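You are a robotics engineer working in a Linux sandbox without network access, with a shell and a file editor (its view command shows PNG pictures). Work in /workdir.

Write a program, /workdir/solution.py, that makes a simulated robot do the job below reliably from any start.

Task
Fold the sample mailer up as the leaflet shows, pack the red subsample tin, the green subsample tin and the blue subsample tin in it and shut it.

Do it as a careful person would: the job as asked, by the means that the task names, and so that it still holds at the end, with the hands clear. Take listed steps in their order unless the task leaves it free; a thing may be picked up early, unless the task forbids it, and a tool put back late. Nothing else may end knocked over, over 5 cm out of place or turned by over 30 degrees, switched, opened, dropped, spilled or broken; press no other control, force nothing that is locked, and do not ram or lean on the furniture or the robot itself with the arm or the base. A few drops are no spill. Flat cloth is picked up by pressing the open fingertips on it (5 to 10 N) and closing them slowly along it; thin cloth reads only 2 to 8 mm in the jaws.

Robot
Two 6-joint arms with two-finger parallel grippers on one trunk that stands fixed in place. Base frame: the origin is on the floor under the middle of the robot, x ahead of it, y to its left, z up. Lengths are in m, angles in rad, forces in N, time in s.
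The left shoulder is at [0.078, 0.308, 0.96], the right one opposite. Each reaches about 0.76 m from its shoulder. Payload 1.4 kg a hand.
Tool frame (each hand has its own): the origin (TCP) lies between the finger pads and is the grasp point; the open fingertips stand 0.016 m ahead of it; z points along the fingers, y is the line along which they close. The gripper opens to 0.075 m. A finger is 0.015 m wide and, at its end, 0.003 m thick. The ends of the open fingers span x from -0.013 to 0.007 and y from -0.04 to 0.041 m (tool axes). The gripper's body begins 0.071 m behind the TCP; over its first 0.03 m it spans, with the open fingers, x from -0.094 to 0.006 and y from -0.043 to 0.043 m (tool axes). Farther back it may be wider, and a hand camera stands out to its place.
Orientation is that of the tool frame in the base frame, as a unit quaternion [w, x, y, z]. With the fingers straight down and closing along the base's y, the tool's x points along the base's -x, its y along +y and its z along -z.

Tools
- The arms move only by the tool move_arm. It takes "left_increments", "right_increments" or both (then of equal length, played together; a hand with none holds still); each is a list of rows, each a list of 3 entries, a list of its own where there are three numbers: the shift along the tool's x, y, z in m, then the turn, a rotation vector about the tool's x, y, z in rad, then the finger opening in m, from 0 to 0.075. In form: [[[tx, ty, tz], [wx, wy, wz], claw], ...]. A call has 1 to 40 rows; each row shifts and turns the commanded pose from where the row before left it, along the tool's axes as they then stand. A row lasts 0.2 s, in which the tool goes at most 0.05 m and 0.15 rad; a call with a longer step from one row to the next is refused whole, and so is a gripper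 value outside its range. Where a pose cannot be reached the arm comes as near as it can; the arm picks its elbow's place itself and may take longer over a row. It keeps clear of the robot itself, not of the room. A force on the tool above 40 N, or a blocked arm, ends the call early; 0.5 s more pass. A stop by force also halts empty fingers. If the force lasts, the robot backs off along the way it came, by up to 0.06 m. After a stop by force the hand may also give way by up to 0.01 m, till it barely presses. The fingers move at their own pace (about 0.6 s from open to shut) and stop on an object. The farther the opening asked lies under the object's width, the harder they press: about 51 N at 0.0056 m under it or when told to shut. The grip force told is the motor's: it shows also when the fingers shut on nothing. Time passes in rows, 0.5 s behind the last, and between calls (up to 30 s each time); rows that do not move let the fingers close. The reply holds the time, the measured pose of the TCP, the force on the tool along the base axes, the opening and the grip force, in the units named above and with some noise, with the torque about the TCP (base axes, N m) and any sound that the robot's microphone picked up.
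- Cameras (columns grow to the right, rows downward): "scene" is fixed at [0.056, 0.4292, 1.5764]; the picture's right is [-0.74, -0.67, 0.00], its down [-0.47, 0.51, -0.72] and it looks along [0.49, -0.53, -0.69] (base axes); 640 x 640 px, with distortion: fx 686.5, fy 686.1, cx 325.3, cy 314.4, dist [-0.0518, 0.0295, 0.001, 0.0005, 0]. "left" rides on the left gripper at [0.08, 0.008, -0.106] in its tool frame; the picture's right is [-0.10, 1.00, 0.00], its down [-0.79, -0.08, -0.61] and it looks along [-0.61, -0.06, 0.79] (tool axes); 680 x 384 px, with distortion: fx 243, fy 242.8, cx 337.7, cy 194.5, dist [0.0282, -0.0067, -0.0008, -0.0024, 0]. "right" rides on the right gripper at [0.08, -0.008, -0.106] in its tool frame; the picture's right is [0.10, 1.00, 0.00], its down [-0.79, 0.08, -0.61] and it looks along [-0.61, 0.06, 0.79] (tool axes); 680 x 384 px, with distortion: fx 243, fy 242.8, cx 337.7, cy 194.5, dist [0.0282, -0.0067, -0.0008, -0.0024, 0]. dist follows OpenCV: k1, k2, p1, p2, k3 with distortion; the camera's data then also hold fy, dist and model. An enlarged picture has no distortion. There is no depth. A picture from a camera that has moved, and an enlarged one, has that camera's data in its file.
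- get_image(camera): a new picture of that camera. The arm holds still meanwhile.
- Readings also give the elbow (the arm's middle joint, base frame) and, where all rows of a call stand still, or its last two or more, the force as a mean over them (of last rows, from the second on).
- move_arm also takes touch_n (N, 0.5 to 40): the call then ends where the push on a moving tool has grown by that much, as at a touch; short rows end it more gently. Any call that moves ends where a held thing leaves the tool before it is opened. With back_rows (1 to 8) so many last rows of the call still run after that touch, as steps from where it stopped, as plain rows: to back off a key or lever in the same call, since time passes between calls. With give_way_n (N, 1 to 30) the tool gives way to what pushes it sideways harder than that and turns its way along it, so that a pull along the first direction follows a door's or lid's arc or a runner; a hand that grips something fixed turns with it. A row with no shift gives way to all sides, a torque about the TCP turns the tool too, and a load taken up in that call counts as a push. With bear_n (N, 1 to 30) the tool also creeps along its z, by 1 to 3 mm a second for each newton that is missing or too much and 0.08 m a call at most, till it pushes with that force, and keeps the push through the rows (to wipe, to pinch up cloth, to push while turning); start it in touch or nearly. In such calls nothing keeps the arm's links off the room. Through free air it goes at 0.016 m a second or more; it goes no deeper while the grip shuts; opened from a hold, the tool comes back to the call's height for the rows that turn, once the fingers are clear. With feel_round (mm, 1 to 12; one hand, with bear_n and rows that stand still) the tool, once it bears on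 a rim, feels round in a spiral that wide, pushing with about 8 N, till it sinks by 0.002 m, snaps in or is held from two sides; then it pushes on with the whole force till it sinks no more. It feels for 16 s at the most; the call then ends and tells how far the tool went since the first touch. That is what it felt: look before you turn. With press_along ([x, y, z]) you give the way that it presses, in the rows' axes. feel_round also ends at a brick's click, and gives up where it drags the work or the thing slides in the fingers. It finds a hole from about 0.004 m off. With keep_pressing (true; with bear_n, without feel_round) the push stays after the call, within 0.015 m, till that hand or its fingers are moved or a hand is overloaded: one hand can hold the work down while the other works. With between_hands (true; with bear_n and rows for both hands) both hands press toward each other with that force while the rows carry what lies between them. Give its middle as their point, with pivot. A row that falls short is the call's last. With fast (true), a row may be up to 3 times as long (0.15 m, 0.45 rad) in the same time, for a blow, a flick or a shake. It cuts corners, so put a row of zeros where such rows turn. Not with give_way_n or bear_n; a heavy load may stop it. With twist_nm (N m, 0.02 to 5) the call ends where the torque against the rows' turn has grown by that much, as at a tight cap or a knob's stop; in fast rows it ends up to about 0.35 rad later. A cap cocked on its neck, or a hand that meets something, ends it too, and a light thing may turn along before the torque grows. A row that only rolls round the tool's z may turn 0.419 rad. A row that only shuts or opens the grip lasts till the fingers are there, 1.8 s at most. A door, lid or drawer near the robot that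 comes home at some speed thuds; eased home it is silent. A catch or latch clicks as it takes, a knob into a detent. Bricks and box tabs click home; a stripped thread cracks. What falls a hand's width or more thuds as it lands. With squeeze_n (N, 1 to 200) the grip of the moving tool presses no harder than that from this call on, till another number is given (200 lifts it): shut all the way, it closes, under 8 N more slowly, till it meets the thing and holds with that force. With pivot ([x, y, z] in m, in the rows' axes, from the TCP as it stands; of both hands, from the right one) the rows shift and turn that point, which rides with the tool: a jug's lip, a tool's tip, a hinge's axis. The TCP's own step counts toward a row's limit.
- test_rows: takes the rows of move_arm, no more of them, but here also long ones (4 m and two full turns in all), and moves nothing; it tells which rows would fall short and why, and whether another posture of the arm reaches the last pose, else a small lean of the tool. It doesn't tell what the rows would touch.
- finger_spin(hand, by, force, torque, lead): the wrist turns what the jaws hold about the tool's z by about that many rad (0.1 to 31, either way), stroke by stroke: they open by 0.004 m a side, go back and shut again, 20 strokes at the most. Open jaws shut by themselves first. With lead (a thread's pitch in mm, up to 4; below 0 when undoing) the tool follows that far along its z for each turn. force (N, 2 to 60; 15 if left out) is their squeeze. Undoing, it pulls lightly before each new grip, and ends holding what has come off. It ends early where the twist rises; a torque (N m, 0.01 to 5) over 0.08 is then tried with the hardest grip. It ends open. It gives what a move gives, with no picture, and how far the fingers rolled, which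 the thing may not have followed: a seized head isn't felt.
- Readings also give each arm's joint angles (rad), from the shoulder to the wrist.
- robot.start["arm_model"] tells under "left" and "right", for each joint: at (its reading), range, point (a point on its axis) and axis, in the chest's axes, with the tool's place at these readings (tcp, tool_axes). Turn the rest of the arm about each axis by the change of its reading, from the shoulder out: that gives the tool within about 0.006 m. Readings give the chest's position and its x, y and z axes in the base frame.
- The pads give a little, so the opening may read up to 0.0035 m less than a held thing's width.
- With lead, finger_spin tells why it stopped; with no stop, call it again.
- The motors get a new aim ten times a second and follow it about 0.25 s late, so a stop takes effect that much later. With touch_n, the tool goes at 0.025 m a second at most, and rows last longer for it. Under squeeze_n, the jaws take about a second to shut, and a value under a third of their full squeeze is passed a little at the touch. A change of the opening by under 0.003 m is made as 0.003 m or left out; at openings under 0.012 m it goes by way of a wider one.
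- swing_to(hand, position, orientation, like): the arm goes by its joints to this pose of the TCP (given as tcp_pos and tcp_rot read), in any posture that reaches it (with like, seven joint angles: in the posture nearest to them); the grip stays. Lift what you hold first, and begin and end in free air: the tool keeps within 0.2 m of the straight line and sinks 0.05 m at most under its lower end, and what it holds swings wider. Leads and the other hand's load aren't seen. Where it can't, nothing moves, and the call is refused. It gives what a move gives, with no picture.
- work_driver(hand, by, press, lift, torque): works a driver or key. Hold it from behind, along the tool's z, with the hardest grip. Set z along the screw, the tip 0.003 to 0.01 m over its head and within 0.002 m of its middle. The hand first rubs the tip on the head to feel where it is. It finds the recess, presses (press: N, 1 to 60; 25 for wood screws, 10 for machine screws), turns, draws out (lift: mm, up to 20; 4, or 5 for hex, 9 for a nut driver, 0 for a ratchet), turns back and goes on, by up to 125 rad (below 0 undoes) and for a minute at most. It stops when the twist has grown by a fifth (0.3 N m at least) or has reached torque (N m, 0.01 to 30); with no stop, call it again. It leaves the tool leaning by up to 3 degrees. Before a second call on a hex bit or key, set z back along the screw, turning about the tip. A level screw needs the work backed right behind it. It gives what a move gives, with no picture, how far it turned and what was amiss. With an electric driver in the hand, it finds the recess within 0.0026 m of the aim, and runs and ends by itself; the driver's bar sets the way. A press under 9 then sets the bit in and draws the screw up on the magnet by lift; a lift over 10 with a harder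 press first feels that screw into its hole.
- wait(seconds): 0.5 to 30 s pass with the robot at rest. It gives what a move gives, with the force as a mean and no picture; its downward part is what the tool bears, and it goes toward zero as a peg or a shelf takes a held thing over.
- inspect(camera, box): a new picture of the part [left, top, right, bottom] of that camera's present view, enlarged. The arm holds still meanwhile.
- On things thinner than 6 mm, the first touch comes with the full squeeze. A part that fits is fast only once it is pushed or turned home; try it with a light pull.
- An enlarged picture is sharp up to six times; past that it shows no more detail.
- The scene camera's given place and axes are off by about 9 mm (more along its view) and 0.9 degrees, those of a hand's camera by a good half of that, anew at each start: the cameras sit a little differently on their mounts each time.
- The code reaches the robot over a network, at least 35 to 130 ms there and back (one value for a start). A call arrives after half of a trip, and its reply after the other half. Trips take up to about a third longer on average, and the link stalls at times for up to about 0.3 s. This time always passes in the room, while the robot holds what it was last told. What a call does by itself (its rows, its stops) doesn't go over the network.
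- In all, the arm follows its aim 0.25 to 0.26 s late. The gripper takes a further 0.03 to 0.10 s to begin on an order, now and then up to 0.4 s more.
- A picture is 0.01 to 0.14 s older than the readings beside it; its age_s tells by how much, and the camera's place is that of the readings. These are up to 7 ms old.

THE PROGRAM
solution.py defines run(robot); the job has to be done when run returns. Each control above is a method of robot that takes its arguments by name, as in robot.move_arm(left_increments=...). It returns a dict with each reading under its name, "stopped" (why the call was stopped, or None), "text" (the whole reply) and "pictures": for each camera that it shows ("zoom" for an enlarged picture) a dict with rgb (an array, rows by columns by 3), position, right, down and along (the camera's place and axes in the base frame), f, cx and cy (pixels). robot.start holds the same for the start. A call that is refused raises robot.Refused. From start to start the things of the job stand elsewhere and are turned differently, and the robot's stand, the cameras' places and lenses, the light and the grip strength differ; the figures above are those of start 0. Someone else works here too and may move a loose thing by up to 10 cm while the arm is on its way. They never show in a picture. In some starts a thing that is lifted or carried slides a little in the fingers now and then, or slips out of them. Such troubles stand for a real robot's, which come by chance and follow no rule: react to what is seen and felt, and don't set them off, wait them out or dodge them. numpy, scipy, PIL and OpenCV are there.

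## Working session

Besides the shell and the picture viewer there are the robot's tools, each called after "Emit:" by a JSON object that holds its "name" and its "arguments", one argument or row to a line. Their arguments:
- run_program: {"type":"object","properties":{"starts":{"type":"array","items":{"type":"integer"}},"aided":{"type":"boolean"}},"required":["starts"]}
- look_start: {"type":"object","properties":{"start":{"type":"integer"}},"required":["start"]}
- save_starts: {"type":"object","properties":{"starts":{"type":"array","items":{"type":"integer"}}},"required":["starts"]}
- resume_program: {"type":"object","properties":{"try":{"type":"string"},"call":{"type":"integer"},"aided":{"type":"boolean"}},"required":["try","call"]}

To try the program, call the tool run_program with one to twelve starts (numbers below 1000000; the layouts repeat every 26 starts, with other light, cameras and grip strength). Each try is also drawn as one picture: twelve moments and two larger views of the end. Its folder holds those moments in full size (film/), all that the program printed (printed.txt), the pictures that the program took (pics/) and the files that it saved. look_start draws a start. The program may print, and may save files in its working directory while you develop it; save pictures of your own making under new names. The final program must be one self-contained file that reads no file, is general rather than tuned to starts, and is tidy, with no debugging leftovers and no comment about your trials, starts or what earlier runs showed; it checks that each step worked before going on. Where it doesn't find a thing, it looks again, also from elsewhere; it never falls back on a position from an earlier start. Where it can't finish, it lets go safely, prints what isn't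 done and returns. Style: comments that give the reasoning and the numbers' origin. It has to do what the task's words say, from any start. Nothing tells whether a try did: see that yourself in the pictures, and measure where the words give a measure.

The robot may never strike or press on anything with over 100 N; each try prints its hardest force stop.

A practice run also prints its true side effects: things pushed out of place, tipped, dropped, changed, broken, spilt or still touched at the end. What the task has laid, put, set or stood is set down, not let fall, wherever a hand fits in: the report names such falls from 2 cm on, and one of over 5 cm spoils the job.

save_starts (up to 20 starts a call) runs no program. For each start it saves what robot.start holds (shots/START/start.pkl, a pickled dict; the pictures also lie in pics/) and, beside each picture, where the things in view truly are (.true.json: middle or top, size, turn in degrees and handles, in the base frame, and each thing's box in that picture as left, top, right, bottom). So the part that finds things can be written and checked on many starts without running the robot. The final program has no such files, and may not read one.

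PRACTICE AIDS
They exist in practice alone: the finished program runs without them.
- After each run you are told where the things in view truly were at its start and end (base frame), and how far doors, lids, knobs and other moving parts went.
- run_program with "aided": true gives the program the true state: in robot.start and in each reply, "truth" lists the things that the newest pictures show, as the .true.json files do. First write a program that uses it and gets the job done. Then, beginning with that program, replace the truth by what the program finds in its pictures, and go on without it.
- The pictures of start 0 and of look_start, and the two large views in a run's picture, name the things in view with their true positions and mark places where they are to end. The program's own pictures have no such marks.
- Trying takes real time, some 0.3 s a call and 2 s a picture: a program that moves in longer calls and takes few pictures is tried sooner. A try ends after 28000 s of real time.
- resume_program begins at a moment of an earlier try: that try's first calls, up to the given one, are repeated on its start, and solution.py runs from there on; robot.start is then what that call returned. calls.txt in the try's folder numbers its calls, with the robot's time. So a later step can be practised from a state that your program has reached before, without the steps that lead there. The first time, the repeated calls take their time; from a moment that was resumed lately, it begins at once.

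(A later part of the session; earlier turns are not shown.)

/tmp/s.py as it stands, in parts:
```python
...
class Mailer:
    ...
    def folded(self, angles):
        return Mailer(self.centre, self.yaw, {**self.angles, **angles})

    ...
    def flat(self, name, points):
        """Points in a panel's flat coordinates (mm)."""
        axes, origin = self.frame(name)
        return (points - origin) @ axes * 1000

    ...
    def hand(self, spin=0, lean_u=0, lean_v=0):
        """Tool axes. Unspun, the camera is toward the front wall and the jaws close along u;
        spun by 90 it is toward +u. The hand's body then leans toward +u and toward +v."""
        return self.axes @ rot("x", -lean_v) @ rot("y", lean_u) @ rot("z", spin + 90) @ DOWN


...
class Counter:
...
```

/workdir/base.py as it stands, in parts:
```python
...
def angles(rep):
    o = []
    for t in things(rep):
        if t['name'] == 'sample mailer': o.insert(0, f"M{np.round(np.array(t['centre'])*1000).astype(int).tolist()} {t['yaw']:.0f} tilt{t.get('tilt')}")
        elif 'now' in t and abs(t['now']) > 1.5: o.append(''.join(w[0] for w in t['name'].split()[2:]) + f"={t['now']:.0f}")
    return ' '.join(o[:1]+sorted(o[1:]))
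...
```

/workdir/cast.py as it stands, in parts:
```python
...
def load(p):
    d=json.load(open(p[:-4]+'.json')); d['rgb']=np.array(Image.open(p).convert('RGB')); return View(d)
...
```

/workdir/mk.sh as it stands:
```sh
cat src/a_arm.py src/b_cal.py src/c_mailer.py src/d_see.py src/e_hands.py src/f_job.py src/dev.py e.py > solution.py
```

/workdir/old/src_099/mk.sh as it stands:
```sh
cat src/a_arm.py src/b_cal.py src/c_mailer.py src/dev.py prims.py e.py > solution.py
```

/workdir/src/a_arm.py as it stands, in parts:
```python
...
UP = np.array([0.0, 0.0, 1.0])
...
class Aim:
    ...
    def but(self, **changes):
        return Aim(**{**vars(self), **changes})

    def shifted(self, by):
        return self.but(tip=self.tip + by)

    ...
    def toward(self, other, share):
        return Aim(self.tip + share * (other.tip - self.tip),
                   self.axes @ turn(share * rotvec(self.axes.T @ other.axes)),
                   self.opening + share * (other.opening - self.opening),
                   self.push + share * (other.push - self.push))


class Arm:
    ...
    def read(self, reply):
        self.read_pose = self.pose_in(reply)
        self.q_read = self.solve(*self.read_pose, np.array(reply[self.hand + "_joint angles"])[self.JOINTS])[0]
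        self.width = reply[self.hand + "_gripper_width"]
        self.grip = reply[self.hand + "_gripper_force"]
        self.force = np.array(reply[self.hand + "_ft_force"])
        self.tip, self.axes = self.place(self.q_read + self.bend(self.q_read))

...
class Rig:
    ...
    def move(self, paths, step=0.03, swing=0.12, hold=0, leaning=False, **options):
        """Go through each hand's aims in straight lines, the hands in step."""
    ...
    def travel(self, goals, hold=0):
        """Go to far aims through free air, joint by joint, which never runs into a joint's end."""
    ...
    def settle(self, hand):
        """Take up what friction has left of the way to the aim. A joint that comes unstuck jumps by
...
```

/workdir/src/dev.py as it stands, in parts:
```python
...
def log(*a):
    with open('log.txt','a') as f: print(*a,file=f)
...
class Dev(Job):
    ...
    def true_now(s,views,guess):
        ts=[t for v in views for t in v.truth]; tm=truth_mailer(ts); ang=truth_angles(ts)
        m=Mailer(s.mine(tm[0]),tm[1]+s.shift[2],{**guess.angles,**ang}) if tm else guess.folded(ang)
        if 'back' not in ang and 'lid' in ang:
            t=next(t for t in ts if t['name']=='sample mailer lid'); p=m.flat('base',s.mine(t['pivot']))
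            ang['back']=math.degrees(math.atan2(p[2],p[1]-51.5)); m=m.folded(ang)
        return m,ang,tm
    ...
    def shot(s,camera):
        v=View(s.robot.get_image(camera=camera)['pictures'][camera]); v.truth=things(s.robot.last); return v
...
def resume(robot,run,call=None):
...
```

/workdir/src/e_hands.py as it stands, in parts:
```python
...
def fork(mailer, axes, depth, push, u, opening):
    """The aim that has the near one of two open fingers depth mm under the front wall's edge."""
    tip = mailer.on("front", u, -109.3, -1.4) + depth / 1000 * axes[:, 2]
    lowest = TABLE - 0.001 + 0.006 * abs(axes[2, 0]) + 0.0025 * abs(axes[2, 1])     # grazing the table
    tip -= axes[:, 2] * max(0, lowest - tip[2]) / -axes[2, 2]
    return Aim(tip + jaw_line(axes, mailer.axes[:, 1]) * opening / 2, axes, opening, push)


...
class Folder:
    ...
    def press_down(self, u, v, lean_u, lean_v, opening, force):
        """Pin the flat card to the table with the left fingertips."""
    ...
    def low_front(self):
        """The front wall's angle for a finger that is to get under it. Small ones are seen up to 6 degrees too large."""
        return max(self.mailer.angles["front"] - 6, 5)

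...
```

```bash
cd /workdir && cat src/dev.py; cat pc.py; ls runs/144_start132 | head -30; sed -n 195,290p runs/144_start132/calls.txt | cut -c1-170
```

```text
import pickle, json, os, glob, time, traceback, sys
MOCK=os.getcwd().startswith('/tmp/mock')
def log(*a):
    with open('log.txt','a') as f: print(*a,file=f)
def things(rep):
    t=rep.get('truth') or []
    return t if isinstance(t, list) else t['things']
SHORT={'fw':'front','bw':'back','l':'lid','tf':'tuck'}
for _h in HANDS: SHORT.update({_h[0]+k:_h+' '+v for k,v in dict(fe='front ear',be='back ear',ow='outer',wt='top',iw='inner',lw='wing').items()})
LONG={v:k for k,v in SHORT.items()}
def truth_mailer(ts):
    T={t['name']:t for t in ts}
    if 'sample mailer' not in T: return None
    t=T['sample mailer']; c=np.array(t['centre']); yaw=t['yaw']; ys=[]
    for n,x in T.items():
        if n.endswith(('outer wall','front wall','back wall')):
            a=x['axis']; ys.append(math.degrees(math.atan2(a[1],a[0])))
    if ys: yaw=yaw+np.clip(np.mean([(y-yaw+45)%90-45 for y in ys]),-.5,.5)
    c[2]=TABLE
    return c,yaw,t.get('tilt') or 0
def truth_angles(ts): return {SHORT[''.join(w[0] for w in t['name'].split()[2:])]:t['now'] for t in ts if 'now' in t and t['name'].startswith('sample mailer')}
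class Tap:
    LIM=32
    def __init__(s,robot,n=0): s._r=robot; s.n=n; s.start=robot.start; s.Refused=robot.Refused; s.shots=[]; s.pics=0; s.last=robot.start; s.clock=0
    def __getattr__(s,name):
        f=getattr(s._r,name)
        def call(**kw):
            s.n+=1
            try: r=s.last=f(**kw)
            except s.Refused as e: log('  REFUSED',s.n,name,str(e)[:120]); raise
            if name=='swing_to': log('   swing',s.n,kw['hand'][0],np.round((np.array(r[kw['hand']+'_tcp_pos'])-kw['position'])*1000).astype(int),round(r['time']-s.clock,1))
            s.n+=0; s.clock=r.get('time',s.clock)
            if name=='wait' and 'steady_sight' in [f.name for f in traceback.extract_stack()]: log('   sway')
            if name in('inspect','get_image'): s.shots=s.shots[-1:]+[r]; s.pics+=1
            if r.get('heard'): log('  SOUND',s.n,str(r['heard'])[:60])
            if r.get('stopped'): log('  STOP',s.n,r['stopped'].replace('stopped in ','').replace('the force on the tool passed its limit','force')[:45])
            for h in HANDS:
                F=np.array(r.get(h+'_ft_force',[0]))
                if name=='move_arm' and np.linalg.norm(F)>Tap.LIM: log('   F',s.n,h[0],np.round(F).astype(int))
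            for key in r:
                if "out of reach" in key: log("  FAR",s.n,key[:200],str(r[key])[:200])
                if not key.startswith(("left","right","stopped","text","time","chest","heard","truth","pictures","arm_model","taken","stops so far")) and "times;" not in key: log("  KEY",s.n,key[:60],str(r[key])[:100])
            return r
        return call
class Halt(Exception): pass
EDGES=[.385,.34,.29,.29,.24,.29,.335,.29,.29,.34,.29,.29,.24,.24,.34,.29,.29,.39,.29,.29,.245,.295,.24,.24,.34,.34]
MOVES=[]
_send=Rig.send; _move=Rig.move
def _logged(self,paths,**kw):
    q0={h:self.arms[h].q.copy() for h in paths}; r=_move(self,paths,**kw)
    if not MOCK:
        st=[f.name for f in traceback.extract_stack()][-3:-1]
        for h in paths:
            A=self.arms[h]; MOVES.append(dict(h=h,call=self.robot.n,by=st,kw=kw,q0=q0[h],q=A.q,err=A.q_read-A.q,lead=A.lead,play=A.play,tip=A.tip-A.aim.tip,push=A.aim.push,extra=A.extra,stop=r,at=A.aim.tip,F=A.force))
    return r
Rig.move=_logged
_settle=Rig.settle
def _settled(self,*hands):
    e0={h:self.arms[h].tip-self.arms[h].aim.tip for h in hands}; _settle(self,*hands)
    for h in hands*(not MOCK):
        A=self.arms[h]; MOVES.append(dict(h=h,call=self.robot.n,by=[traceback.extract_stack()[-2].name,'settle'],kw={},before=e0[h],tip=A.tip-A.aim.tip,at=A.aim.tip,F=A.force,stop=None))
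Rig.settle=_settled
class Dev(Job):
    STRICT=False; VISION=False
    def setup(s):
        s.data=[]; s.shift=(np.zeros(3),np.zeros(3),0.0); s.stage=0; s.what=''; s.said={}; s.saves=0
        ts=things(s.robot.start); s.n=s.layout=None; s.aided=bool(ts)
        if ts:
            c=truth_mailer(ts)[0]
            s.layout=min(range(26),key=lambda n:np.linalg.norm(np.array(json.load(open(f'/workdir/shots/{n}/pics/000_scene.true.json'))['things'][0]['centre'])-c))
            tins=[np.array(t['centre']) for t in ts if 'tin' in t['name']]; s.true_tins={c:np.r_[p[:2],TABLE] for c,p in zip(COLOURS,tins)}
    def mine(s,p): a,b,d=s.shift; return rot('z',d)@(np.array(p)-a)+b
    def true_now(s,views,guess):
        ts=[t for v in views for t in v.truth]; tm=truth_mailer(ts); ang=truth_angles(ts)
        m=Mailer(s.mine(tm[0]),tm[1]+s.shift[2],{**guess.angles,**ang}) if tm else guess.folded(ang)
        if 'back' not in ang and 'lid' in ang:
            t=next(t for t in ts if t['name']=='sample mailer lid'); p=m.flat('base',s.mine(t['pivot']))
            ang['back']=math.degrees(math.atan2(p[2],p[1]-51.5)); m=m.folded(ang)
        return m,ang,tm
    def record(s,kind,views,**kw):
        if MOCK: return
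        s.data.append(dict(kind=kind,what=s.what,call=s.robot.n,views=[(v.index,v.place,v.axes) for v in views],hands={h:(A.tip,A.axes,A.width) for h,A in s.arms.items()},holder=s.holder,latched=set(s.latched),**kw)); pickle.dump(s.data,open('data.pkl','wb'))
    def see(s,hand,points=None):
        x=super().see(hand,points); x.view.index=s.robot.pics-1; x.view.truth=things(s.robot.last); return x
    def measure(s,guess,expected):
        if MOCK:
            s.robot.pics+=2
            guess=s.robot._r.noisy(s,guess,expected)
            class F: x=0; mailer=lambda x:guess
            return F
        t=time.time(); n=s.robot.n; fit=super().measure(guess,expected); m=fit.mailer(fit.x); views=[x.view for x in fit.evidence]; pack=lambda m:(m.centre,m.yaw,m.angles); ag=fit.agreement(); bad=''
        if s.aided:
            T,ang,tm=s.true_now(views,m); s.record('look',views,guess=pack(guess),expected=expected,truth=pack(T),seen=list(ang),posed=tm is not None,tilt=tm and tm[2])
            p=T.flat('base',m.centre); bad=' '.join(f'{LONG[k]}!{v:.0f}' for k,v in ang.items() if abs(v-m.angles[k])>7 and k in fit.names)+(f' !{p[0]:.0f},{p[1]:.0f}' if np.abs(p[:2]).max()>4.5 else '')+(f" t{tm[2]}" if tm and tm[2] and tm[2]>2 else '')
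        else: s.record('look',views,guess=pack(guess),expected=expected,truth=pack(m),seen=[],posed=False,tilt=0)
        h=s.flat_home if s.stage<4 and s.flat_home else s.home; d=h.flat('base',m.centre); ch={k:v for k,v in m.angles.items() if abs(v-s.said.get(k,0))>4.5 or k in expected}; s.said.update(ch)
        log(f"   {s.robot.n} M{d[0]:.0f},{d[1]:.0f},{wrap(m.yaw-h.yaw):.0f}",' '.join(f'{LONG[k]}={v:.0f}' for k,v in ch.items()),bad,f'ag{ag:.2f}'*int(ag<.8),'WIDE'*(s.robot.n>n+2))
        return fit
    def survey(s):
        if not MOCK:
            super().survey(); log(f'   edge {s.edge:.3f} near {1000*(s.home.centre-s.flat_home.centre)[0]:.0f} blank',np.round(s.mailer.centre[:2],2),round(s.mailer.yaw)); return
        T=Mailer(*truth_mailer(things(s.robot.start))[:2]); G=globals(); G['find_flat']=lambda *a:T; G['front_edge']=lambda e:EDGES[s.layout]; G['TableMap']=lambda *a:s; super().survey()
    def calibrate(s,count):
        if MOCK:
            for hand,arm in s.arms.items():
                s.rig.travel({OTHER[hand]: Aim([0.32, 0.36 * arm.side, 0.92], DOWN, 0.0)})
                aims=calibration_aims(arm,s.mailer.at(*MIDDLE),count,[],s.random) if s.robot._r.full else []
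                if s.robot._r.full and len(aims)<count: print('few aims',hand,len(aims))
                for aim in aims: s.rig.travel({hand:aim})
            s.batches.append(dict(sights=[])); s.stand_back(*HANDS); return
        super().calibrate(count); b=s.batches[-1]; txt=''
        if s.aided:
            tm=truth_mailer([t for x in b['sights'] for t in x.view.truth]); s.shift=(tm[0],b['centre'],wrap(b['yaw']-tm[1])); txt=f"{np.round((b['centre']-tm[0])[:2]*1000)} {s.shift[2]:.1f}"
        log('   cal',txt,len(b['sights']),'/',2*count+4,'miss',f"{max(x.miss for x in b['sights']):.1f}")
        s.record('cal',[x.view for x in b['sights']],truth=(b['centre'],b['yaw']))
    def bare(s,spot,radius):
        return spot[0]+radius<{13:.645,20:.665,4:.685,12:.68,22:.67,23:.68}.get(s.layout,1) 
    def find_tins(s,colours=COLOURS):
        if MOCK: list(s.viewpoints()) if s.stage in(0,9) else 0; s.stand_back(*HANDS); s.tins={**s.true_tins,**s.tins}; return
        n=s.robot.n; old=dict(s.tins); super().find_tins(colours)
        log(f'   tins({s.robot.n-n})',*[c[0]+(str(np.round((s.tins[c]-old[c])[:2]*1000).astype(int)) if c in old else str(np.round(s.tins[c][:2],2))) for c in colours],*([f'@{np.round(s.mailer.flat("base",s.tins[c])[:2]).astype(int)}' for c in colours if s.in_box(s.tins[c])]))
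    def draw_in(s,colour,hand):
        log('   draw',colour); super().draw_in(colour,hand)
    def tin_at(s,colour,hand,guess):
        if MOCK: return 1,guess
        p=super().tin_at(colour,hand,guess)
        if guess[2]>TABLE+.01: log('   held',f'{p[0]:.2f}',np.round(s.mailer.axes.T@(p[1]-guess)*1000).astype(int)[:2])
        elif p[0]<.8: log('   no',colour,s.robot.n,f'{p[0]:.2f}')
        return p
    def pick_tin(s,colour,*a):
        hand,grip,lean=r=super().pick_tin(colour,*a); A=s.arms[hand]
        if not MOCK:
            ax=unit(A.axes[:,0]*[1,1,0]); log(f'   grip L{lean} tip{(A.tip-grip.tip)@ax*1000:.0f},{(A.tip-grip.tip)[2]*1000:.0f} w{A.width*1000:.1f}')
        return r
    def shot(s,camera):
        v=View(s.robot.get_image(camera=camera)['pictures'][camera]); v.truth=things(s.robot.last); return v
    def peek(s,camera='scene'):
        s.mailer=s.true_now([s.shot(camera)],s.mailer)[0]; return s.mailer
    def trace(s,first=0,last=9999,cams=('scene','left','right')):
        move=s.rig.move; s.count=0; s.tm=s.mailer
        def traced(paths,**kw):
            r=move(paths,**kw); s.count+=1
            if first<=s.count<=last:
                m,ang,tm=s.true_now([s.shot(c) for c in cams],s.tm); d=s.mailer.flat('base',m.centre); ch={k:v for k,v in ang.items() if abs(v-s.tm.angles[k])>1.5}; s.tm=m
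                log(f"#{s.count} L{traceback.extract_stack()[-2].name[:5]}",*[h[0]+str(np.round(s.mailer.axes.T@(s.arms[h].tip-s.arms[h].aim.tip)*1000).astype(int)).replace('  ',' ') for h in paths],f"M{d[0]:.0f},{d[1]:.0f},{wrap(m.yaw-s.mailer.yaw):.0f}"+(f" t{tm[2]}" if tm and tm[2] else ''),' '.join(f'{LONG[k]}={v:.0f}' for k,v in ch.items()))
            return r
        s.rig.move=traced; return s
    def save(s):
        if MOCK: return ''
        s.saves+=1; d={k:v for k,v in vars(s).items() if k not in('robot','rig','arms','data','batches','tm','table') and not callable(v)}
        for k in('home','flat_home','mailer'): d[k]=d[k] and (d[k].centre,d[k].yaw,d[k].angles)
        if s.table and not os.path.exists('table.pkl'): pickle.dump(vars(s.table),open('table.pkl','wb'))
        d['batches']=[dict(b,sights=[{**{k:v for k,v in vars(x).items() if k not in('arm','view','free')},'hand':x.arm.hand} for x in b['sights']]) for b in s.batches]
        pickle.dump(dict(job=d,calls=s.robot.n,clicks=s.rig.clicks,start={k:v for k,v in s.robot.start.items()},arms={h:{**vars(A),'aim':vars(A.aim)} for h,A in s.arms.items()}) if s.saves==1 or 1 else 0,open(f'state_{s.robot.n}.pkl','wb'))
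    def attempt(s,what,move):
        s.save(); s.what=what; log(f"{s.robot.n} {what}")
        if MOCK: print(what) if s.robot._r.verbose else None
        try: move()
        except (Trouble,s.robot.Refused) as e:
            where=[f.name for f in traceback.extract_tb(e.__traceback__)][2:]
            log('  TROUBLE',s.robot.n,str(e)[:45],*[A.width for A in s.arms.values() if 'tin' in str(e)],'/'.join(where))
            if MOCK: raise
            if s.STRICT:
                s.edge and s.look(stay=HANDS); raise Halt
            def again(): raise Trouble('')
            Job.attempt(s,what,again)
    def go(s,last=99):
        t=time.time()
        try:
            for s.stage,steps in list(enumerate(s.stages()))[s.stage:last+1]: s.work_through(steps)
            s.save(); log('DONE')
        except Halt: pass
        except Trouble as e:
            log('GIVEN UP',e)
            if MOCK: raise
        except Exception:
            log('CRASH',repr(sys.exc_info()[1])[:200],[(f.name,f.lineno) for f in traceback.extract_tb(sys.exc_info()[2])[-3:]])
            if MOCK: raise
        pickle.dump(MOVES,open('moves.pkl','wb'))
        import resource; log('MB',resource.getrusage(0).ru_maxrss//1000,'calls',s.robot.n,'pics',s.robot.pics,'time',round(s.robot.clock),'real',round(time.time()-t))
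def begin(robot):
    Tap.now=Tap(robot); job=Dev(Tap.now); job.setup(); return job
def resume(robot,run,call=None):
    fs=glob.glob(f'/workdir/runs/{run}*/state_{call or "*"}.pkl')
    ds=(pickle.load(open(f,'rb')) for f in fs); here=np.r_[robot.start['left_tcp_pos'],robot.start['right_tcp_pos']]
    d=min(ds,key=lambda d:np.linalg.norm(np.r_[d['arms']['left']['read_pose'][0],d['arms']['right']['read_pose'][0]]-here))
    Tap.now=r=Tap(robot,d['calls']); r.start=d['start']; s=Dev(r); s.data=[]; vars(s).update(d['job']); s.tries=Counter(s.tries); s.rig.clicks=d['clicks']
    for k in('home','flat_home','mailer'): setattr(s,k,getattr(s,k) and Mailer(*getattr(s,k)))
    for h,v in d['arms'].items(): vars(s.arms[h]).update(v); s.arms[h].aim=Aim(**v['aim'])
    for b in s.batches:
        for i,x in enumerate(b['sights']):
            y=b['sights'][i]=Sight.__new__(Sight); vars(y).update(x); y.arm=s.arms[x['hand']]; y.view=View(d['start']['pictures']['left'])
    s.aided=bool(things(robot.start)); s.grey=d['job'].get('grey',s.grey)
    for f in glob.glob(f'/workdir/runs/{run}*/table.pkl')[:1]: s.table=TableMap.__new__(TableMap); vars(s.table).update(pickle.load(open(f,'rb')))
    return s
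"""python3 pc.py run_start call,call,.. [width] [cols]: the pictures taken at these calls"""
import sys,glob
from PIL import Image,ImageDraw
d=glob.glob('runs/'+sys.argv[1]+'*')[0]; W=int(sys.argv[3]) if len(sys.argv)>3 else 440; C=int(sys.argv[4]) if len(sys.argv)>4 else 3
calls=[int(l.split()[0]) for l in open(d+'/calls.txt') if l.split()[-1] in('inspect','get_image')]
fs=sorted((f for f in glob.glob(d+'/pics/*.png') if not f.split('/')[-1].startswith('000_')),key=lambda p:int(p.split('/')[-1].split('_')[0]))
by=dict(zip(calls[::-1],fs[::-1])); want=[min(by,key=lambda c:abs(c-int(x))) for x in sys.argv[2].split(',')]; H=W*384//680
M=Image.new('RGB',(W*min(C,len(want)),H*-(-len(want)//C)))
for i,c in enumerate(want):
    im=Image.open(by[c]).convert('RGB'); im.thumbnail((W,H),Image.LANCZOS); im=im.point(lambda v:int(255*(v/255)**0.8)); ImageDraw.Draw(im).text((4,4),str(c),fill=(255,255,0)); M.paste(im,(i%C*W,i//C*H))
M.save('v/m.png')
calls.txt
data.pkl
film
film.png
log.txt
moves.pkl
pics
printed.txt
solution.py
state_0.pkl
state_104.pkl
state_141.pkl
state_151.pkl
state_161.pkl
state_171.pkl
state_213.pkl
state_228.pkl
state_245.pkl
state_260.pkl
state_271.pkl
state_292.pkl
state_312.pkl
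state_332.pkl
state_354.pkl
state_37.pkl
state_376.pkl
state_63.pkl
state_90.pkl
table.pkl
195 307.1 s move_arm
196 307.8 s move_arm
197 308.6 s move_arm
198 309.9 s move_arm
199 310.7 s move_arm
200 311.7 s move_arm
201 313.1 s move_arm
202 314.6 s move_arm
203 317.3 s wait
204 321.1 s move_arm
205 326.1 s move_arm
206 329.9 s move_arm
207 331.2 s move_arm
208 332.4 s move_arm
209 333.6 s move_arm
210 334.5 s move_arm
211 337.5 s move_arm
212 337.6 s inspect
213 337.6 s inspect
214 345.1 s move_arm
215 346.7 s move_arm
216 347.6 s move_arm
217 348.4 s move_arm
218 350.4 s move_arm
219 351.4 s move_arm
220 352.8 s move_arm
221 354.0 s move_arm
222 355.2 s move_arm
223 356.1 s move_arm
224 357.7 s move_arm
225 359.7 s move_arm
226 364.7 s move_arm
227 364.7 s inspect
228 364.8 s inspect
229 371.8 s move_arm
230 373.4 s move_arm
231 374.1 s move_arm
232 375.0 s move_arm
233 375.9 s move_arm
234 376.9 s move_arm
235 379.1 s move_arm
236 380.1 s move_arm
237 381.4 s move_arm
238 382.6 s move_arm
239 383.8 s move_arm
240 384.7 s move_arm
241 386.3 s move_arm
242 388.3 s move_arm
243 393.6 s move_arm
244 393.7 s inspect
245 393.8 s inspect
246 400.7 s move_arm
247 402.3 s move_arm
248 403.1 s move_arm
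249 403.8 s move_arm
250 405.8 s move_arm
251 406.8 s move_arm
252 407.7 s move_arm
253 409.1 s move_arm
254 410.4 s move_arm
255 411.3 s move_arm
256 412.9 s move_arm
257 414.9 s move_arm
258 420.4 s move_arm
259 420.4 s inspect
260 420.5 s inspect
261 425.6 s move_arm
262 426.9 s move_arm
263 428.3 s move_arm
264 429.1 s swing_to
265 429.8 s swing_to
266 430.8 s move_arm
267 432.1 s move_arm
268 433.7 s move_arm
269 439.1 s move_arm
270 439.2 s inspect
271 439.3 s inspect
272 446.2 s move_arm
273 448.3 s move_arm
274 451.1 s move_arm
275 456.2 s move_arm
276 457.8 s move_arm
277 458.6 s move_arm
278 459.3 s move_arm
279 460.1 s move_arm
280 460.9 s move_arm
281 462.4 s move_arm
282 463.2 s swing_to
283 464.0 s swing_to
284 465.1 s move_arm
285 466.1 s move_arm
286 467.5 s move_arm
287 468.8 s move_arm
288 470.4 s move_arm
289 472.0 s move_arm
290 477.6 s move_arm
```

```bash
cd /workdir && python3 pc.py 144_start132 212,213,227,228,259,260,291,292 440 2 && python3 - <<'E'
import pickle,numpy as np
np.set_printoptions(precision=1,suppress=True,linewidth=200)
M=pickle.load(open('runs/144_start132/moves.pkl','rb'))
for m in M:
    if 172<=m['call']<=300: print(m['call'],m['h'][0],'/'.join(m['by']),'at',np.round(m['at']*1000),'miss',m['tip']*1000,'F',m['F'],'push',m.get('push'))
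E
```

```text
172 l press_down/travel at [516.   5. 805.] miss [-1.8 -0.1 -1. ] F [-4.2  2.2  0.6] push [0. 0. 0.]
173 l crack_back/press_down at [516.   5. 752.] miss [-7.1  2.7 -6.7] F [-6.6  5.2  1.7] push [0. 0. 0.]
175 l press_down/settle at [516.   5. 752.] miss [-0.2 -0.9 -0.2] F [ 7.8 -4.4 -0.8] push None
176 l crack_back/press_down at [516.   5. 745.] miss [0.8 0.6 1.5] F [-5.3  1.  24.6] push [  0.   0. -20.]
177 r crack_back/travel at [319. -83. 799.] miss [-0.2 -0.1  0.1] F [ 0.2 -0.6  2.5] push [0. 0. 0.]
178 r <lambda>/crack_back at [319. -83. 755.] miss [-0.2  0.4 -1.1] F [-0.2 -0.8  1.8] push [0. 0. 0.]
178 r crack_back/settle at [319. -83. 755.] miss [-0.2  0.4 -1.1] F [-0.2 -0.8  1.8] push None
179 r <lambda>/crack_back at [331. -85. 749.] miss [-1.3  3.2  0.6] F [-4.4 -3.3  4. ] push [0. 0. 0.]
180 r crack_back/follow at [331. -85. 749.] miss [0.9 3.9 0.2] F [-7.  -3.5  4.7] push [ 2.  -0.2  0. ]
181 r crack_back/follow at [338. -84. 749.] miss [-4.8  2.6 -0.2] F [-8.7 -3.2  2.4] push [ 2.7 -0.3  1.9]
182 r crack_back/follow at [338. -84. 749.] miss [-4.7  2.3 -0.2] F [-11.1  -0.8   3.5] push [ 2.7 -0.3  1.9]
183 r crack_back/follow at [338. -84. 749.] miss [-2.  -0.9 -0. ] F [-7.6 -1.1  1.9] push [ 2.7 -0.3  1.9]
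184 r crack_back/follow at [342. -84. 761.] miss [-4.2 -3.3 -3.4] F [-5.9  0.  -5.1] push [ 2.9 -0.3  1.7]
185 r crack_back/follow at [342. -84. 761.] miss [-3.8 -3.9 -3.1] F [-6.4  0.1 -3.5] push [ 2.9 -0.3  1.7]
186 r crack_back/follow at [342. -84. 761.] miss [-3.8 -4.  -2.6] F [-6.8 -1.5 -3.2] push [ 2.9 -0.3  1.7]
187 r crack_back/follow at [347. -84. 780.] miss [-4.8 -4.1 -1.8] F [-7.4 -1.7 -3.6] push [ 3.  -0.3  1.3]
188 r crack_back/follow at [347. -84. 780.] miss [-4.7 -4.5 -0.9] F [-7.1 -1.9 -3.7] push [ 3.  -0.3  1.3]
189 r crack_back/follow at [347. -84. 780.] miss [-4.4 -4.4 -0.7] F [-8.4 -1.2 -1.7] push [ 3.  -0.3  1.3]
190 r crack_back/follow at [357. -85. 806.] miss [-7.5 -3.8 -6.2] F [-8.1 -0.4 -2.4] push [ 3.  -0.3  0.3]
191 r crack_back/follow at [357. -85. 806.] miss [-6.5 -3.9 -4.3] F [-7.5 -1.4 -2.7] push [ 3.  -0.3  0.3]
192 r crack_back/follow at [357. -85. 806.] miss [-6.4 -4.  -3.4] F [-5.9 -2.  -3.2] push [ 3.  -0.3  0.3]
193 r crack_back/follow at [372. -87. 829.] miss [-8.4 -3.3 -3.8] F [-6.9 -1.1 -1.9] push [ 2.5 -0.3 -0.5]
194 r crack_back/follow at [372. -87. 829.] miss [-2.2 -1.8 -0.2] F [-3.5  1.9 -2.3] push [ 2.5 -0.3 -0.5]
195 r crack_back/follow at [391. -89. 849.] miss [6.4 2.2 1.8] F [-2.7 -0.8 -4.9] push [ 2.1 -0.2 -0.5]
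196 r crack_back/follow at [391. -89. 849.] miss [6.7 2.1 4.2] F [-2.8 -0.8 -4.3] push [ 2.1 -0.2 -0.5]
197 r crack_back/follow at [391. -89. 849.] miss [4.9 1.5 3.6] F [-1.5 -0.2 -3.7] push [ 2.1 -0.2 -0.5]
198 r crack_back/follow at [412. -92. 866.] miss [-4.1  0.9 -5.2] F [-7.3 -2.6 -1.5] push [ 1.7 -0.2 -0.5]
199 r crack_back/follow at [412. -92. 866.] miss [-2.8  0.5 -4.3] F [-6.1 -2.7 -1.4] push [ 1.7 -0.2 -0.5]
200 r crack_back/follow at [412. -92. 866.] miss [-2.2  0.8 -4.1] F [-3.9  0.2 -1.1] push [ 1.7 -0.2 -0.5]
201 r crack_back/follow at [437. -94. 879.] miss [-4.   0.8 -2.7] F [-6.6 -2.5 -1.9] push [ 1.4 -0.2 -0.3]
202 r crack_back/follow at [471. -98. 889.] miss [-2.2  1.3 -1.1] F [-8.  -2.7 -1.2] push [ 1.3 -0.1 -0.6]
204 r <lambda>/crack_back at [336. -83. 866.] miss [-11.6   2.1   2.5] F [-1.1  0.5 -3.2] push [0. 0. 0.]
205 r stand_back/travel at [ 350. -285.  925.] miss [-10.5   2.9  -0.6] F [-4.8  1.4 -1.4] push [0. 0. 0.]
206 l press_down/lift_holder at [456.   6. 781.] miss [ 29.2 -19.4 100.3] F [ 7.  -3.3  0.5] push [0. 0. 0.]
207 l crack_back/press_down at [456.   6. 753.] miss [ 34.2 -27.2  99.8] F [1.  0.1 2.3] push [0. 0. 0.]
210 l press_down/settle at [456.   6. 753.] miss [ 0.  -0.  -1.7] F [-5.8  2.5 -1.2] push None
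211 l crack_back/press_down at [456.   6. 746.] miss [ 2.2  5.3 10.9] F [-0.6  0.6  2.6] push [  0.   0. -22.]
214 r raise_front/travel at [318. -68. 820.] miss [-12.    5.7   1.5] F [1.5 0.3 2.6] push [0. 0. 0.]
215 r <lambda>/raise_front at [318. -68. 756.] miss [-12.1   4.    2. ] F [1.  0.3 3.4] push [0. 0. 0.]
217 r raise_front/settle at [318. -68. 756.] miss [-0.6  1.5  0.6] F [-2.7 -0.3  1.9] push None
218 r <lambda>/raise_front at [332. -69. 750.] miss [-6.6 10.5  7.4] F [-2.8 -2.6  2.5] push [ 1.5 -0.1  0. ]
219 r raise_front/crank at [335. -69. 758.] miss [ 4.7  9.8 19.5] F [-0.9  0.4 -2.9] push [ 2.4 -0.2  3. ]
220 r raise_front/crank at [350. -70. 782.] miss [ 5.7 10.  17.2] F [-1.4  0.1 -3.9] push [ 2.4 -0.2  2.1]
221 r raise_front/crank at [365. -73. 793.] miss [ 5.3  4.3 15.9] F [ 1.9  4.2 -1.4] push [ 2.9 -0.2  1.3]
222 r raise_front/crank at [386. -74. 798.] miss [ 2.3 -2.  11.9] F [1.8 2.2 0.3] push [ 3.2 -0.2 -0.1]
223 r raise_front/crank at [396. -75. 797.] miss [1.7 4.  8.3] F [-5.1 -1.1  2.9] push [ 3.1 -0.2 -0.8]
224 r <lambda>/raise_front at [357. -72. 788.] miss [-11.2  12.8   5.8] F [-1.1 -2.9  0.2] push [0. 0. 0.]
225 r <lambda>/raise_front at [332. -68. 819.] miss [-9.3  4.6  3.8] F [-0.2  1.4 -5. ] push [0. 0. 0.]
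226 r stand_back/travel at [ 350. -285.  925.] miss [-8.4  0.1  1.8] F [-0.7  1.3 -2.9] push [0. 0. 0.]
229 r raise_front/travel at [321. -69. 820.] miss [-9.6  4.6  1.7] F [ 0.3 -0.2  3. ] push [0. 0. 0.]
230 r <lambda>/raise_front at [321. -69. 756.] miss [-11.7   4.7   2.4] F [-0.7  0.6  3.4] push [0. 0. 0.]
234 r raise_front/settle at [321. -69. 756.] miss [-4.8 -0.3 -0.1] F [-2.3 -2.   2.4] push None
235 r <lambda>/raise_front at [335. -70. 750.] miss [-3.1  8.6  5.1] F [-3.  -2.4  3.2] push [ 1.5 -0.1  0. ]
236 r raise_front/crank at [337. -70. 760.] miss [ 6.5 17.7 18. ] F [-0.2 -0.8 -2.3] push [ 2.5 -0.2  2.9]
237 r raise_front/crank at [352. -71. 783.] miss [ 9.8  8.7 15.3] F [ 0.   2.  -3.7] push [ 2.4 -0.2  2.1]
238 r raise_front/crank at [366. -74. 793.] miss [ 4.   1.3 10.9] F [ 1.8  3.9 -1.9] push [ 2.9 -0.2  1.3]
239 r raise_front/crank at [386. -75. 798.] miss [ 4.5 -1.   9. ] F [ 1.4  2.2 -2.5] push [ 3.2 -0.2  0. ]
240 r raise_front/crank at [397. -76. 797.] miss [2.8 4.9 6.9] F [-3.8 -0.8  1.7] push [ 3.1 -0.2 -0.8]
241 r <lambda>/raise_front at [358. -73. 788.] miss [-6.2 12.5  2.8] F [-1.4 -3.6  1.3] push [0. 0. 0.]
242 r <lambda>/raise_front at [333. -69. 819.] miss [-7.   4.7  3.1] F [-0.9 -0.5 -3.8] push [0. 0. 0.]
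243 r stand_back/travel at [ 350. -285.  925.] miss [-5.9 -2.3 -0.8] F [-0.1  0.4 -3.8] push [0. 0. 0.]
246 r raise_front/travel at [324. -71. 821.] miss [-6.9  6.6  2.5] F [0.8 0.7 3. ] push [0. 0. 0.]
247 r <lambda>/raise_front at [324. -71. 757.] miss [-7.5  4.6 -0.2] F [0.7 0.6 3.4] push [0. 0. 0.]
249 r raise_front/settle at [324. -71. 757.] miss [-1.5  0.6  0.3] F [-2.5 -3.1  3. ] push None
250 r <lambda>/raise_front at [338. -72. 751.] miss [-2.4  9.6  4.3] F [-3.9 -2.3  1.9] push [ 1.5 -0.1  0. ]
251 r raise_front/crank at [340. -72. 760.] miss [-0.6  6.   4. ] F [-2.5 -0.8 -6.8] push [ 2.5 -0.1  2.9]
252 r raise_front/crank at [346. -72. 773.] miss [12.6 15.7 18.3] F [-2.  -0.5 -2.7] push [ 2.5 -0.1  2.4]
253 r raise_front/crank at [369. -75. 793.] miss [ 6.6  2.7 12. ] F [ 1.3  4.4 -2.8] push [ 2.9 -0.1  1.3]
254 r raise_front/crank at [392. -76. 798.] miss [ 2.2 -2.1  6.9] F [-0.3  2.5  3.6] push [ 3.2 -0.1 -0.2]
255 r raise_front/crank at [400. -76. 797.] miss [4.9 1.5 8.1] F [-3.9 -2.8  0.9] push [ 3.1 -0.1 -0.8]
256 r <lambda>/raise_front at [361. -75. 788.] miss [-6.3 15.8  4.5] F [-2.  -3.2  1.8] push [0. 0. 0.]
257 r <lambda>/raise_front at [336. -71. 819.] miss [-5.1  6.4  3. ] F [-0.4  0.3 -3.8] push [0. 0. 0.]
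258 r stand_back/travel at [ 350. -285.  925.] miss [-3.9 -2.2 -3.9] F [-0.1  1.2 -4. ] push [0. 0. 0.]
261 l press_down/lift_holder at [465.   1. 781.] miss [ 28.7 -20.1 105.7] F [ 0.2  0.4 -2.6] push [0. 0. 0.]
262 l raise_front/press_down at [465.   1. 753.] miss [ 35.9 -25.8 102.3] F [0.9 1.1 2.3] push [0. 0. 0.]
266 l make_safe/back_off at [464.  -5. 745.] miss [-0.1 -0.5 -0.3] F [ 6.4 -3.6 -1.8] push [0. 0. 0.]
267 l make_safe/back_off at [463.   9. 766.] miss [0.5 1.5 0.4] F [ 5.8 -3.9 -3. ] push [0. 0. 0.]
268 l make_safe/back_off at [462.  27. 796.] miss [-1.8 -0.5 -0.1] F [ 6.1 -3.7 -1.8] push [0. 0. 0.]
269 l stand_back/travel at [350. 225. 925.] miss [-2.4 -0.3 -0.1] F [ 5.4 -1.7  0.1] push [0. 0. 0.]
269 r stand_back/travel at [ 350. -285.  925.] miss [ 6.8 -5.9 -2.7] F [-4.3 -0.9 -2.2] push [0. 0. 0.]
272 l press_down/travel at [465.   5. 806.] miss [ 1.2 -0.6 -0.5] F [-7.   3.7  1.3] push [0. 0. 0.]
273 l raise_front/press_down at [465.   5. 753.] miss [-0.5 -1.5 -0.6] F [0.9 0.7 2.4] push [0. 0. 0.]
273 l press_down/settle at [465.   5. 753.] miss [-0.5 -1.5 -0.6] F [0.9 0.7 2.4] push None
274 l raise_front/press_down at [465.   5. 746.] miss [-2.2  0.4 -1.2] F [-2.   1.4 26.6] push [  0.   0. -22.]
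275 r raise_front/travel at [335. -83. 820.] miss [6.3 1.5 3. ] F [1.7 0.9 1.7] push [0. 0. 0.]
276 r <lambda>/raise_front at [335. -83. 756.] miss [-0.2 -5.8 -4.2] F [ 0.1 -1.3  2.8] push [0. 0. 0.]
280 r raise_front/settle at [335. -83. 756.] miss [1.6 2.4 1.1] F [ 3.5  2.8 -3.1] push None
284 l make_safe/back_off at [468.   0. 751.] miss [-3.9  4.8 -6.1] F [ 6.3 -3.7 -1.8] push [0. 0. 0.]
285 r make_safe/back_off at [339. -80. 751.] miss [ 4.9 -0.6  4.4] F [-8.4 -1.  13.3] push [0. 0. 0.]
286 l make_safe/back_off at [467.  14. 772.] miss [-1.2  0.9  1.8] F [ 5.4 -3.5 -1.9] push [0. 0. 0.]
287 r make_safe/back_off at [324. -88. 769.] miss [ 4.3 -1.1 -2.7] F [ 3.   1.6 -3.7] push [0. 0. 0.]
288 l make_safe/back_off at [465.  33. 801.] miss [-0.6  0.  -0.6] F [ 6.3 -2.8 -1.7] push [0. 0. 0.]
289 r make_safe/back_off at [302. -99. 794.] miss [ 4.   0.7 -0.4] F [ 3.   1.8 -4.1] push [0. 0. 0.]
290 l stand_back/travel at [350. 225. 925.] miss [-1.9  0.3  0.4] F [ 5.  -1.2  0.9] push [0. 0. 0.]
290 r stand_back/travel at [ 350. -285.  925.] miss [ 5.4 -4.9 -4. ] F [-5.1  1.3 -2.1] push [0. 0. 0.]
293 l press_down/travel at [465.   5. 806.] miss [ 2.2 -1.8  0.5] F [-6.5  5.1  0.7] push [0. 0. 0.]
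294 l raise_front/press_down at [465.   5. 753.] miss [-1.4 -0.1 -1.6] F [1.  0.2 2.4] push [0. 0. 0.]
294 l press_down/settle at [465.   5. 753.] miss [-1.4 -0.1 -1.6] F [1.  0.2 2.4] push None
295 l raise_front/press_down at [465.   5. 746.] miss [-0.6  0.   0.3] F [ 0.6 -0.9 26.6] push [  0.   0. -22.]
296 r raise_front/travel at [336. -83. 820.] miss [ 4.1  1.  -0.1] F [2.8 1.6 1.1] push [0. 0. 0.]
297 r <lambda>/raise_front at [336. -83. 756.] miss [ 2.2 -1.9 -3.5] F [0.7 0.8 3.9] push [0. 0. 0.]
300 r raise_front/settle at [336. -83. 756.] miss [ 0.  -0.5 -1.5] F [ 3.   2.6 -2.9] push None
```

View /workdir/v/m.png

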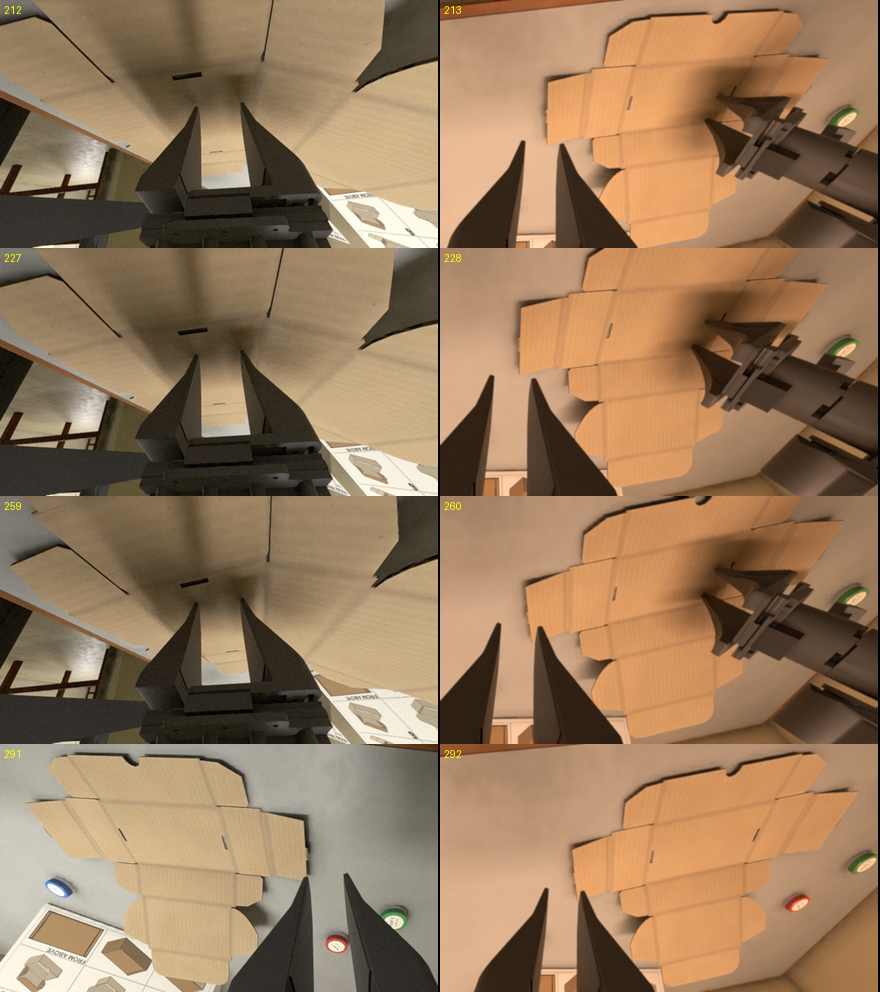

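```bash
cd /workdir && cat runs/144_start132/printed.txt | head; python3 - <<'E'
import glob,re,collections
C=collections.Counter(); ex=[]
for d in sorted(glob.glob('runs/1[0-4][0-9]_*')):
    try: calls={int(l.split()[0]):l.split()[-1] for l in open(d+'/calls.txt')}; L=open(d+'/log.txt').read().split('\n')
    except Exception as e: continue
    what=''
    for l in L:
        m=re.match(r'(\d+) (.*)',l)
        if m: what=m.group(2)
        m=re.match(r'\s+STOP (\d+) (.*)',l)
        if m and 'left the' not in l:
            k=calls.get(int(m.group(1)))
            print(d[5:],m.group(1),k,what,'|',m.group(2)[:40])
E
```

```text
102_start15 43 move_arm slide the blank within reach | stopped in row 4 (right hand): the force
105_start15 186 move_arm raise the back wall | row 5 (right hand): force at 40 N (the r
105_start15 224 move_arm raise the back wall | row 2 (right hand): the arm was blocked;
105_start15 266 move_arm raise the back wall | row 1 (left hand): force at 40 N (the re
105_start16 296 move_arm fold the right front ear in | row 2 (right hand): force at 40 N (the r
108_start13 160 move_arm crease the front wall | row 4 (right hand): force at 40 N (the r
108_start14 117 move_arm crease the front wall | row 5 (right hand): force at 40 N (the r
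108_start15 99 move_arm crease the front wall | row 4 (right hand): force at 40 N (the r
116_start14 44 move_arm put the green tin aside | row 5 (left hand): force at 40 N (the re
116_start14 415 move_arm raise the right side wall | row 9 (left hand): the arm was blocked (
116_start17 55 move_arm put the red tin aside | row 10 (left hand): force at 40 N (the r
121_start30 278 move_arm raise the back wall | row 2 (left hand): the arm was blocked; 
121_start30 446 move_arm stand the back wall up | row 2 (right hand): force at 40 N (the r
124_start53 752 move_arm pack the green tin | row 2 (left hand): force at 40 N (the re
125_start43 82 move_arm put the green tin aside | row 4 (left hand): force at 40 N (the re
125_start59 64 move_arm put the green tin aside | row 1 (left hand): force at 40 N (the re
125_start59 111 move_arm put the green tin aside | row 1 (left hand): force at 40 N (the re
125_start59 127 move_arm put the green tin aside | row 2 (left hand): force at 40 N (the re
125_start59 142 move_arm put the green tin aside | row 1 (left hand): force at 40 N (the re
128_start40 532 move_arm pack the red tin | row 1 (left hand): force at 40 N (the re
128_start45 204 move_arm crease the front wall | row 9 (right hand): force at 40 N (the r
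128_start45 215 move_arm crease the back wall | row 5 (left hand): force at 40 N (the re
141_start120 659 move_arm pack the blue tin | row 2 (right hand): force at 40 N (the r
141_start96 111 move_arm slide the blank within reach | row 9 (left hand): the arm was blocked (
144_start132 203 wait crease the back wall | stopped (left hand): force at 40 N (the 
144_start132 263 move_arm raise the front wall | row 2 (left hand): force at 40 N (the re
144_start132 281 move_arm raise the front wall | row 6 (right hand): force at 40 N (the r
144_start132 301 move_arm raise the front wall | row 4 (right hand): force at 40 N (the r
144_start132 321 move_arm raise the front wall | row 6 (right hand): force at 40 N (the r
144_start132 343 move_arm raise the front wall | row 7 (right hand): force at 40 N (the r
144_start132 365 move_arm raise the front wall | row 7 (right hand): force at 40 N (the r
144_start132 387 move_arm raise the front wall | row 7 (right hand): force at 40 N (the r
```

```bash
cd /workdir && ls runs/144_start132/film; python3 - <<'E'
import pickle,numpy as np
np.set_printoptions(precision=2,suppress=True,linewidth=200)
M=pickle.load(open('runs/144_start132/moves.pkl','rb'))
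for m in M:
    if m['h']=='right' and 'q' in m and ('raise_front' in m['by']) and m['call'] in (215,218,230,235,247,250,276,297,317): print(m['call'],'q',m['q'],'err',m['err']*1000,'F',m['F'])
import glob
for d in sorted(glob.glob('runs/14[34]_*')):
    try: M=pickle.load(open(d+'/moves.pkl','rb'))
    except: continue
    ms=[m for m in M if m['h']=='right' and 'q' in m and m['by'][-1]=='raise_front' and np.linalg.norm(m['push'])>1]
    for m in ms[:1]: print(d,m['call'],'at',np.round(m['at']*1000),'q',m['q'],'miss',np.round(m['tip']*1000),'F',m['F'])
E
```

```text
00_0s.png
01_30s.png
02_60s.png
03_95s.png
04_121s.png
05_158s.png
06_207s.png
07_261s.png
08_326s.png
09_451s.png
10_562s.png
11_673s.png
215 q [ 1.07  0.47  2.49 -0.37  2.06 -0.62] err [ 36.91 -22.55  14.34  18.11   3.56  36.22] F [1.  0.3 3.4]
218 q [ 1.02  0.51  2.47 -0.41  2.03 -0.67] err [ 32.17 -28.33  -1.05  12.64   8.51  35.43] F [-2.8 -2.6  2.5]
230 q [ 1.06  0.47  2.5  -0.39  2.06 -0.63] err [ 39.69 -20.33   8.87  23.95   9.41  35.8 ] F [-0.7  0.6  3.4]
235 q [ 1.01  0.51  2.48 -0.43  2.03 -0.68] err [ 23.88 -12.44  -5.57   1.48  13.34  23.38] F [-3.  -2.4  3.2]
247 q [ 1.05  0.47  2.52 -0.42  2.04 -0.68] err [28.83 -2.58  0.51 10.96  9.1  24.6 ] F [0.7 0.6 3.4]
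250 q [ 1.    0.51  2.49 -0.46  2.01 -0.72] err [24.12 -6.48 -8.67 -4.41 14.63 27.77] F [-3.9 -2.3  1.9]
276 q [ 0.96  0.45  2.6  -0.56  1.92 -0.86] err [ -4.88  16.4    7.13 -11.18   8.14 -12.26] F [ 0.1 -1.3  2.8]
297 q [ 0.96  0.45  2.6  -0.56  1.92 -0.86] err [ -3.15  23.07  -2.68 -18.57   9.17 -13.53] F [0.7 0.8 3.9]
317 q [ 0.96  0.45  2.6  -0.56  1.92 -0.86] err [  0.52  14.99  -2.85  -1.46   5.64 -13.64] F [ 0.5 -0.1  3.2]
runs/144_start111 223 at [316. -67. 748.] q [ 0.97  0.47  2.42 -0.24  1.9  -0.66] miss [2. 5. 3.] F [-4.5 -1.4  3.1]
runs/144_start113 227 at [320. -67. 749.] q [ 0.99  0.48  2.43 -0.27  1.98 -0.6 ] miss [2. 5. 1.] F [-4.2 -3.1  2.5]
runs/144_start120 237 at [317. -61. 748.] q [ 1.02  0.47  2.4  -0.25  1.95 -0.66] miss [3. 5. 2.] F [-3.5 -2.3  2.3]
runs/144_start130 181 at [350. -83. 750.] q [ 0.88  0.52  2.51 -0.49  1.92 -0.88] miss [3. 3. 2.] F [-3.7 -2.8  2.1]
runs/144_start131 205 at [323. -63. 749.] q [ 1.01  0.49  2.42 -0.3   2.01 -0.67] miss [1. 2. 1.] F [-4.9 -3.5  2.1]
runs/144_start132 218 at [332. -69. 750.] q [ 1.02  0.51  2.47 -0.41  2.03 -0.67] miss [-7. 10.  7.] F [-2.8 -2.6  2.5]
runs/144_start133 193 at [332. -64. 750.] q [ 1.03  0.52  2.44 -0.38  2.02 -0.66] miss [-12.  -0.   0.] F [-18.3  -4.9  15.7]
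runs/144_start134 222 at [322. -68. 749.] q [ 1.03  0.46  2.47 -0.31  1.97 -0.65] miss [3. 4. 0.] F [-4.3 -3.   2.2]
runs/144_start135 200 at [320. -66. 749.] q [ 1.01  0.48  2.42 -0.26  2.   -0.68] miss [3. 4. 1.] F [-5.  -2.9  2. ]
runs/144_start136 207 at [321. -52. 749.] q [ 1.06  0.48  2.41 -0.3   1.99 -0.56] miss [3. 4. 1.] F [-3.7 -3.   3.2]
```

```bash
cd /workdir && cat > e.py <<'E'
def run(robot):
    s=resume(robot,'144_start132',292)
    s.STRICT=True
    A=s.arms['right']; log('limits',np.round(A.low,2),np.round(A.high,2))
    mailer=s.mailer; log(mailer.centre,mailer.yaw,mailer.angles['front'])
    s.press_down(-40, 25, -27, 0, 0.036, 22)
    back, first, opening = mailer.axes[:, 1], s.low_front(), 0.026
    bent = mailer.folded({"front": first})
    axes = mailer.hand(90, 12, -40)
    under=fork(bent, axes, 8, (0,0,0), 40, opening)
    before = under.shifted(-0.014 * back)
    s.rig.travel({"right": before.shifted(0.07 * UP)})
    s.rig.move({"right": before.shifted(0.006 * UP)})
    s.rig.settle("right")
    def say(t):
        m,ang,tm=s.true_now([s.shot(c) for c in ('scene','right','left')],s.mailer)
        log(t,s.robot.n,'miss',np.round((A.tip-A.aim.tip)*1000),'F',A.force,'L',s.arms['left'].force,'fw',ang.get('front'),'M',np.round(s.mailer.flat('base',m.centre)),tm and tm[2])
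    say('above')
    try:
        for i,aim in enumerate([before,before.toward(under,.33),before.toward(under,.66),under,under.but(push=1.5*back)]):
            s.rig.move({"right": aim}, step=0.004); say(i)
    except Trouble as e: log(str(e)); say('stopped')
E
sh mk.sh
```

```text
(no output)
```

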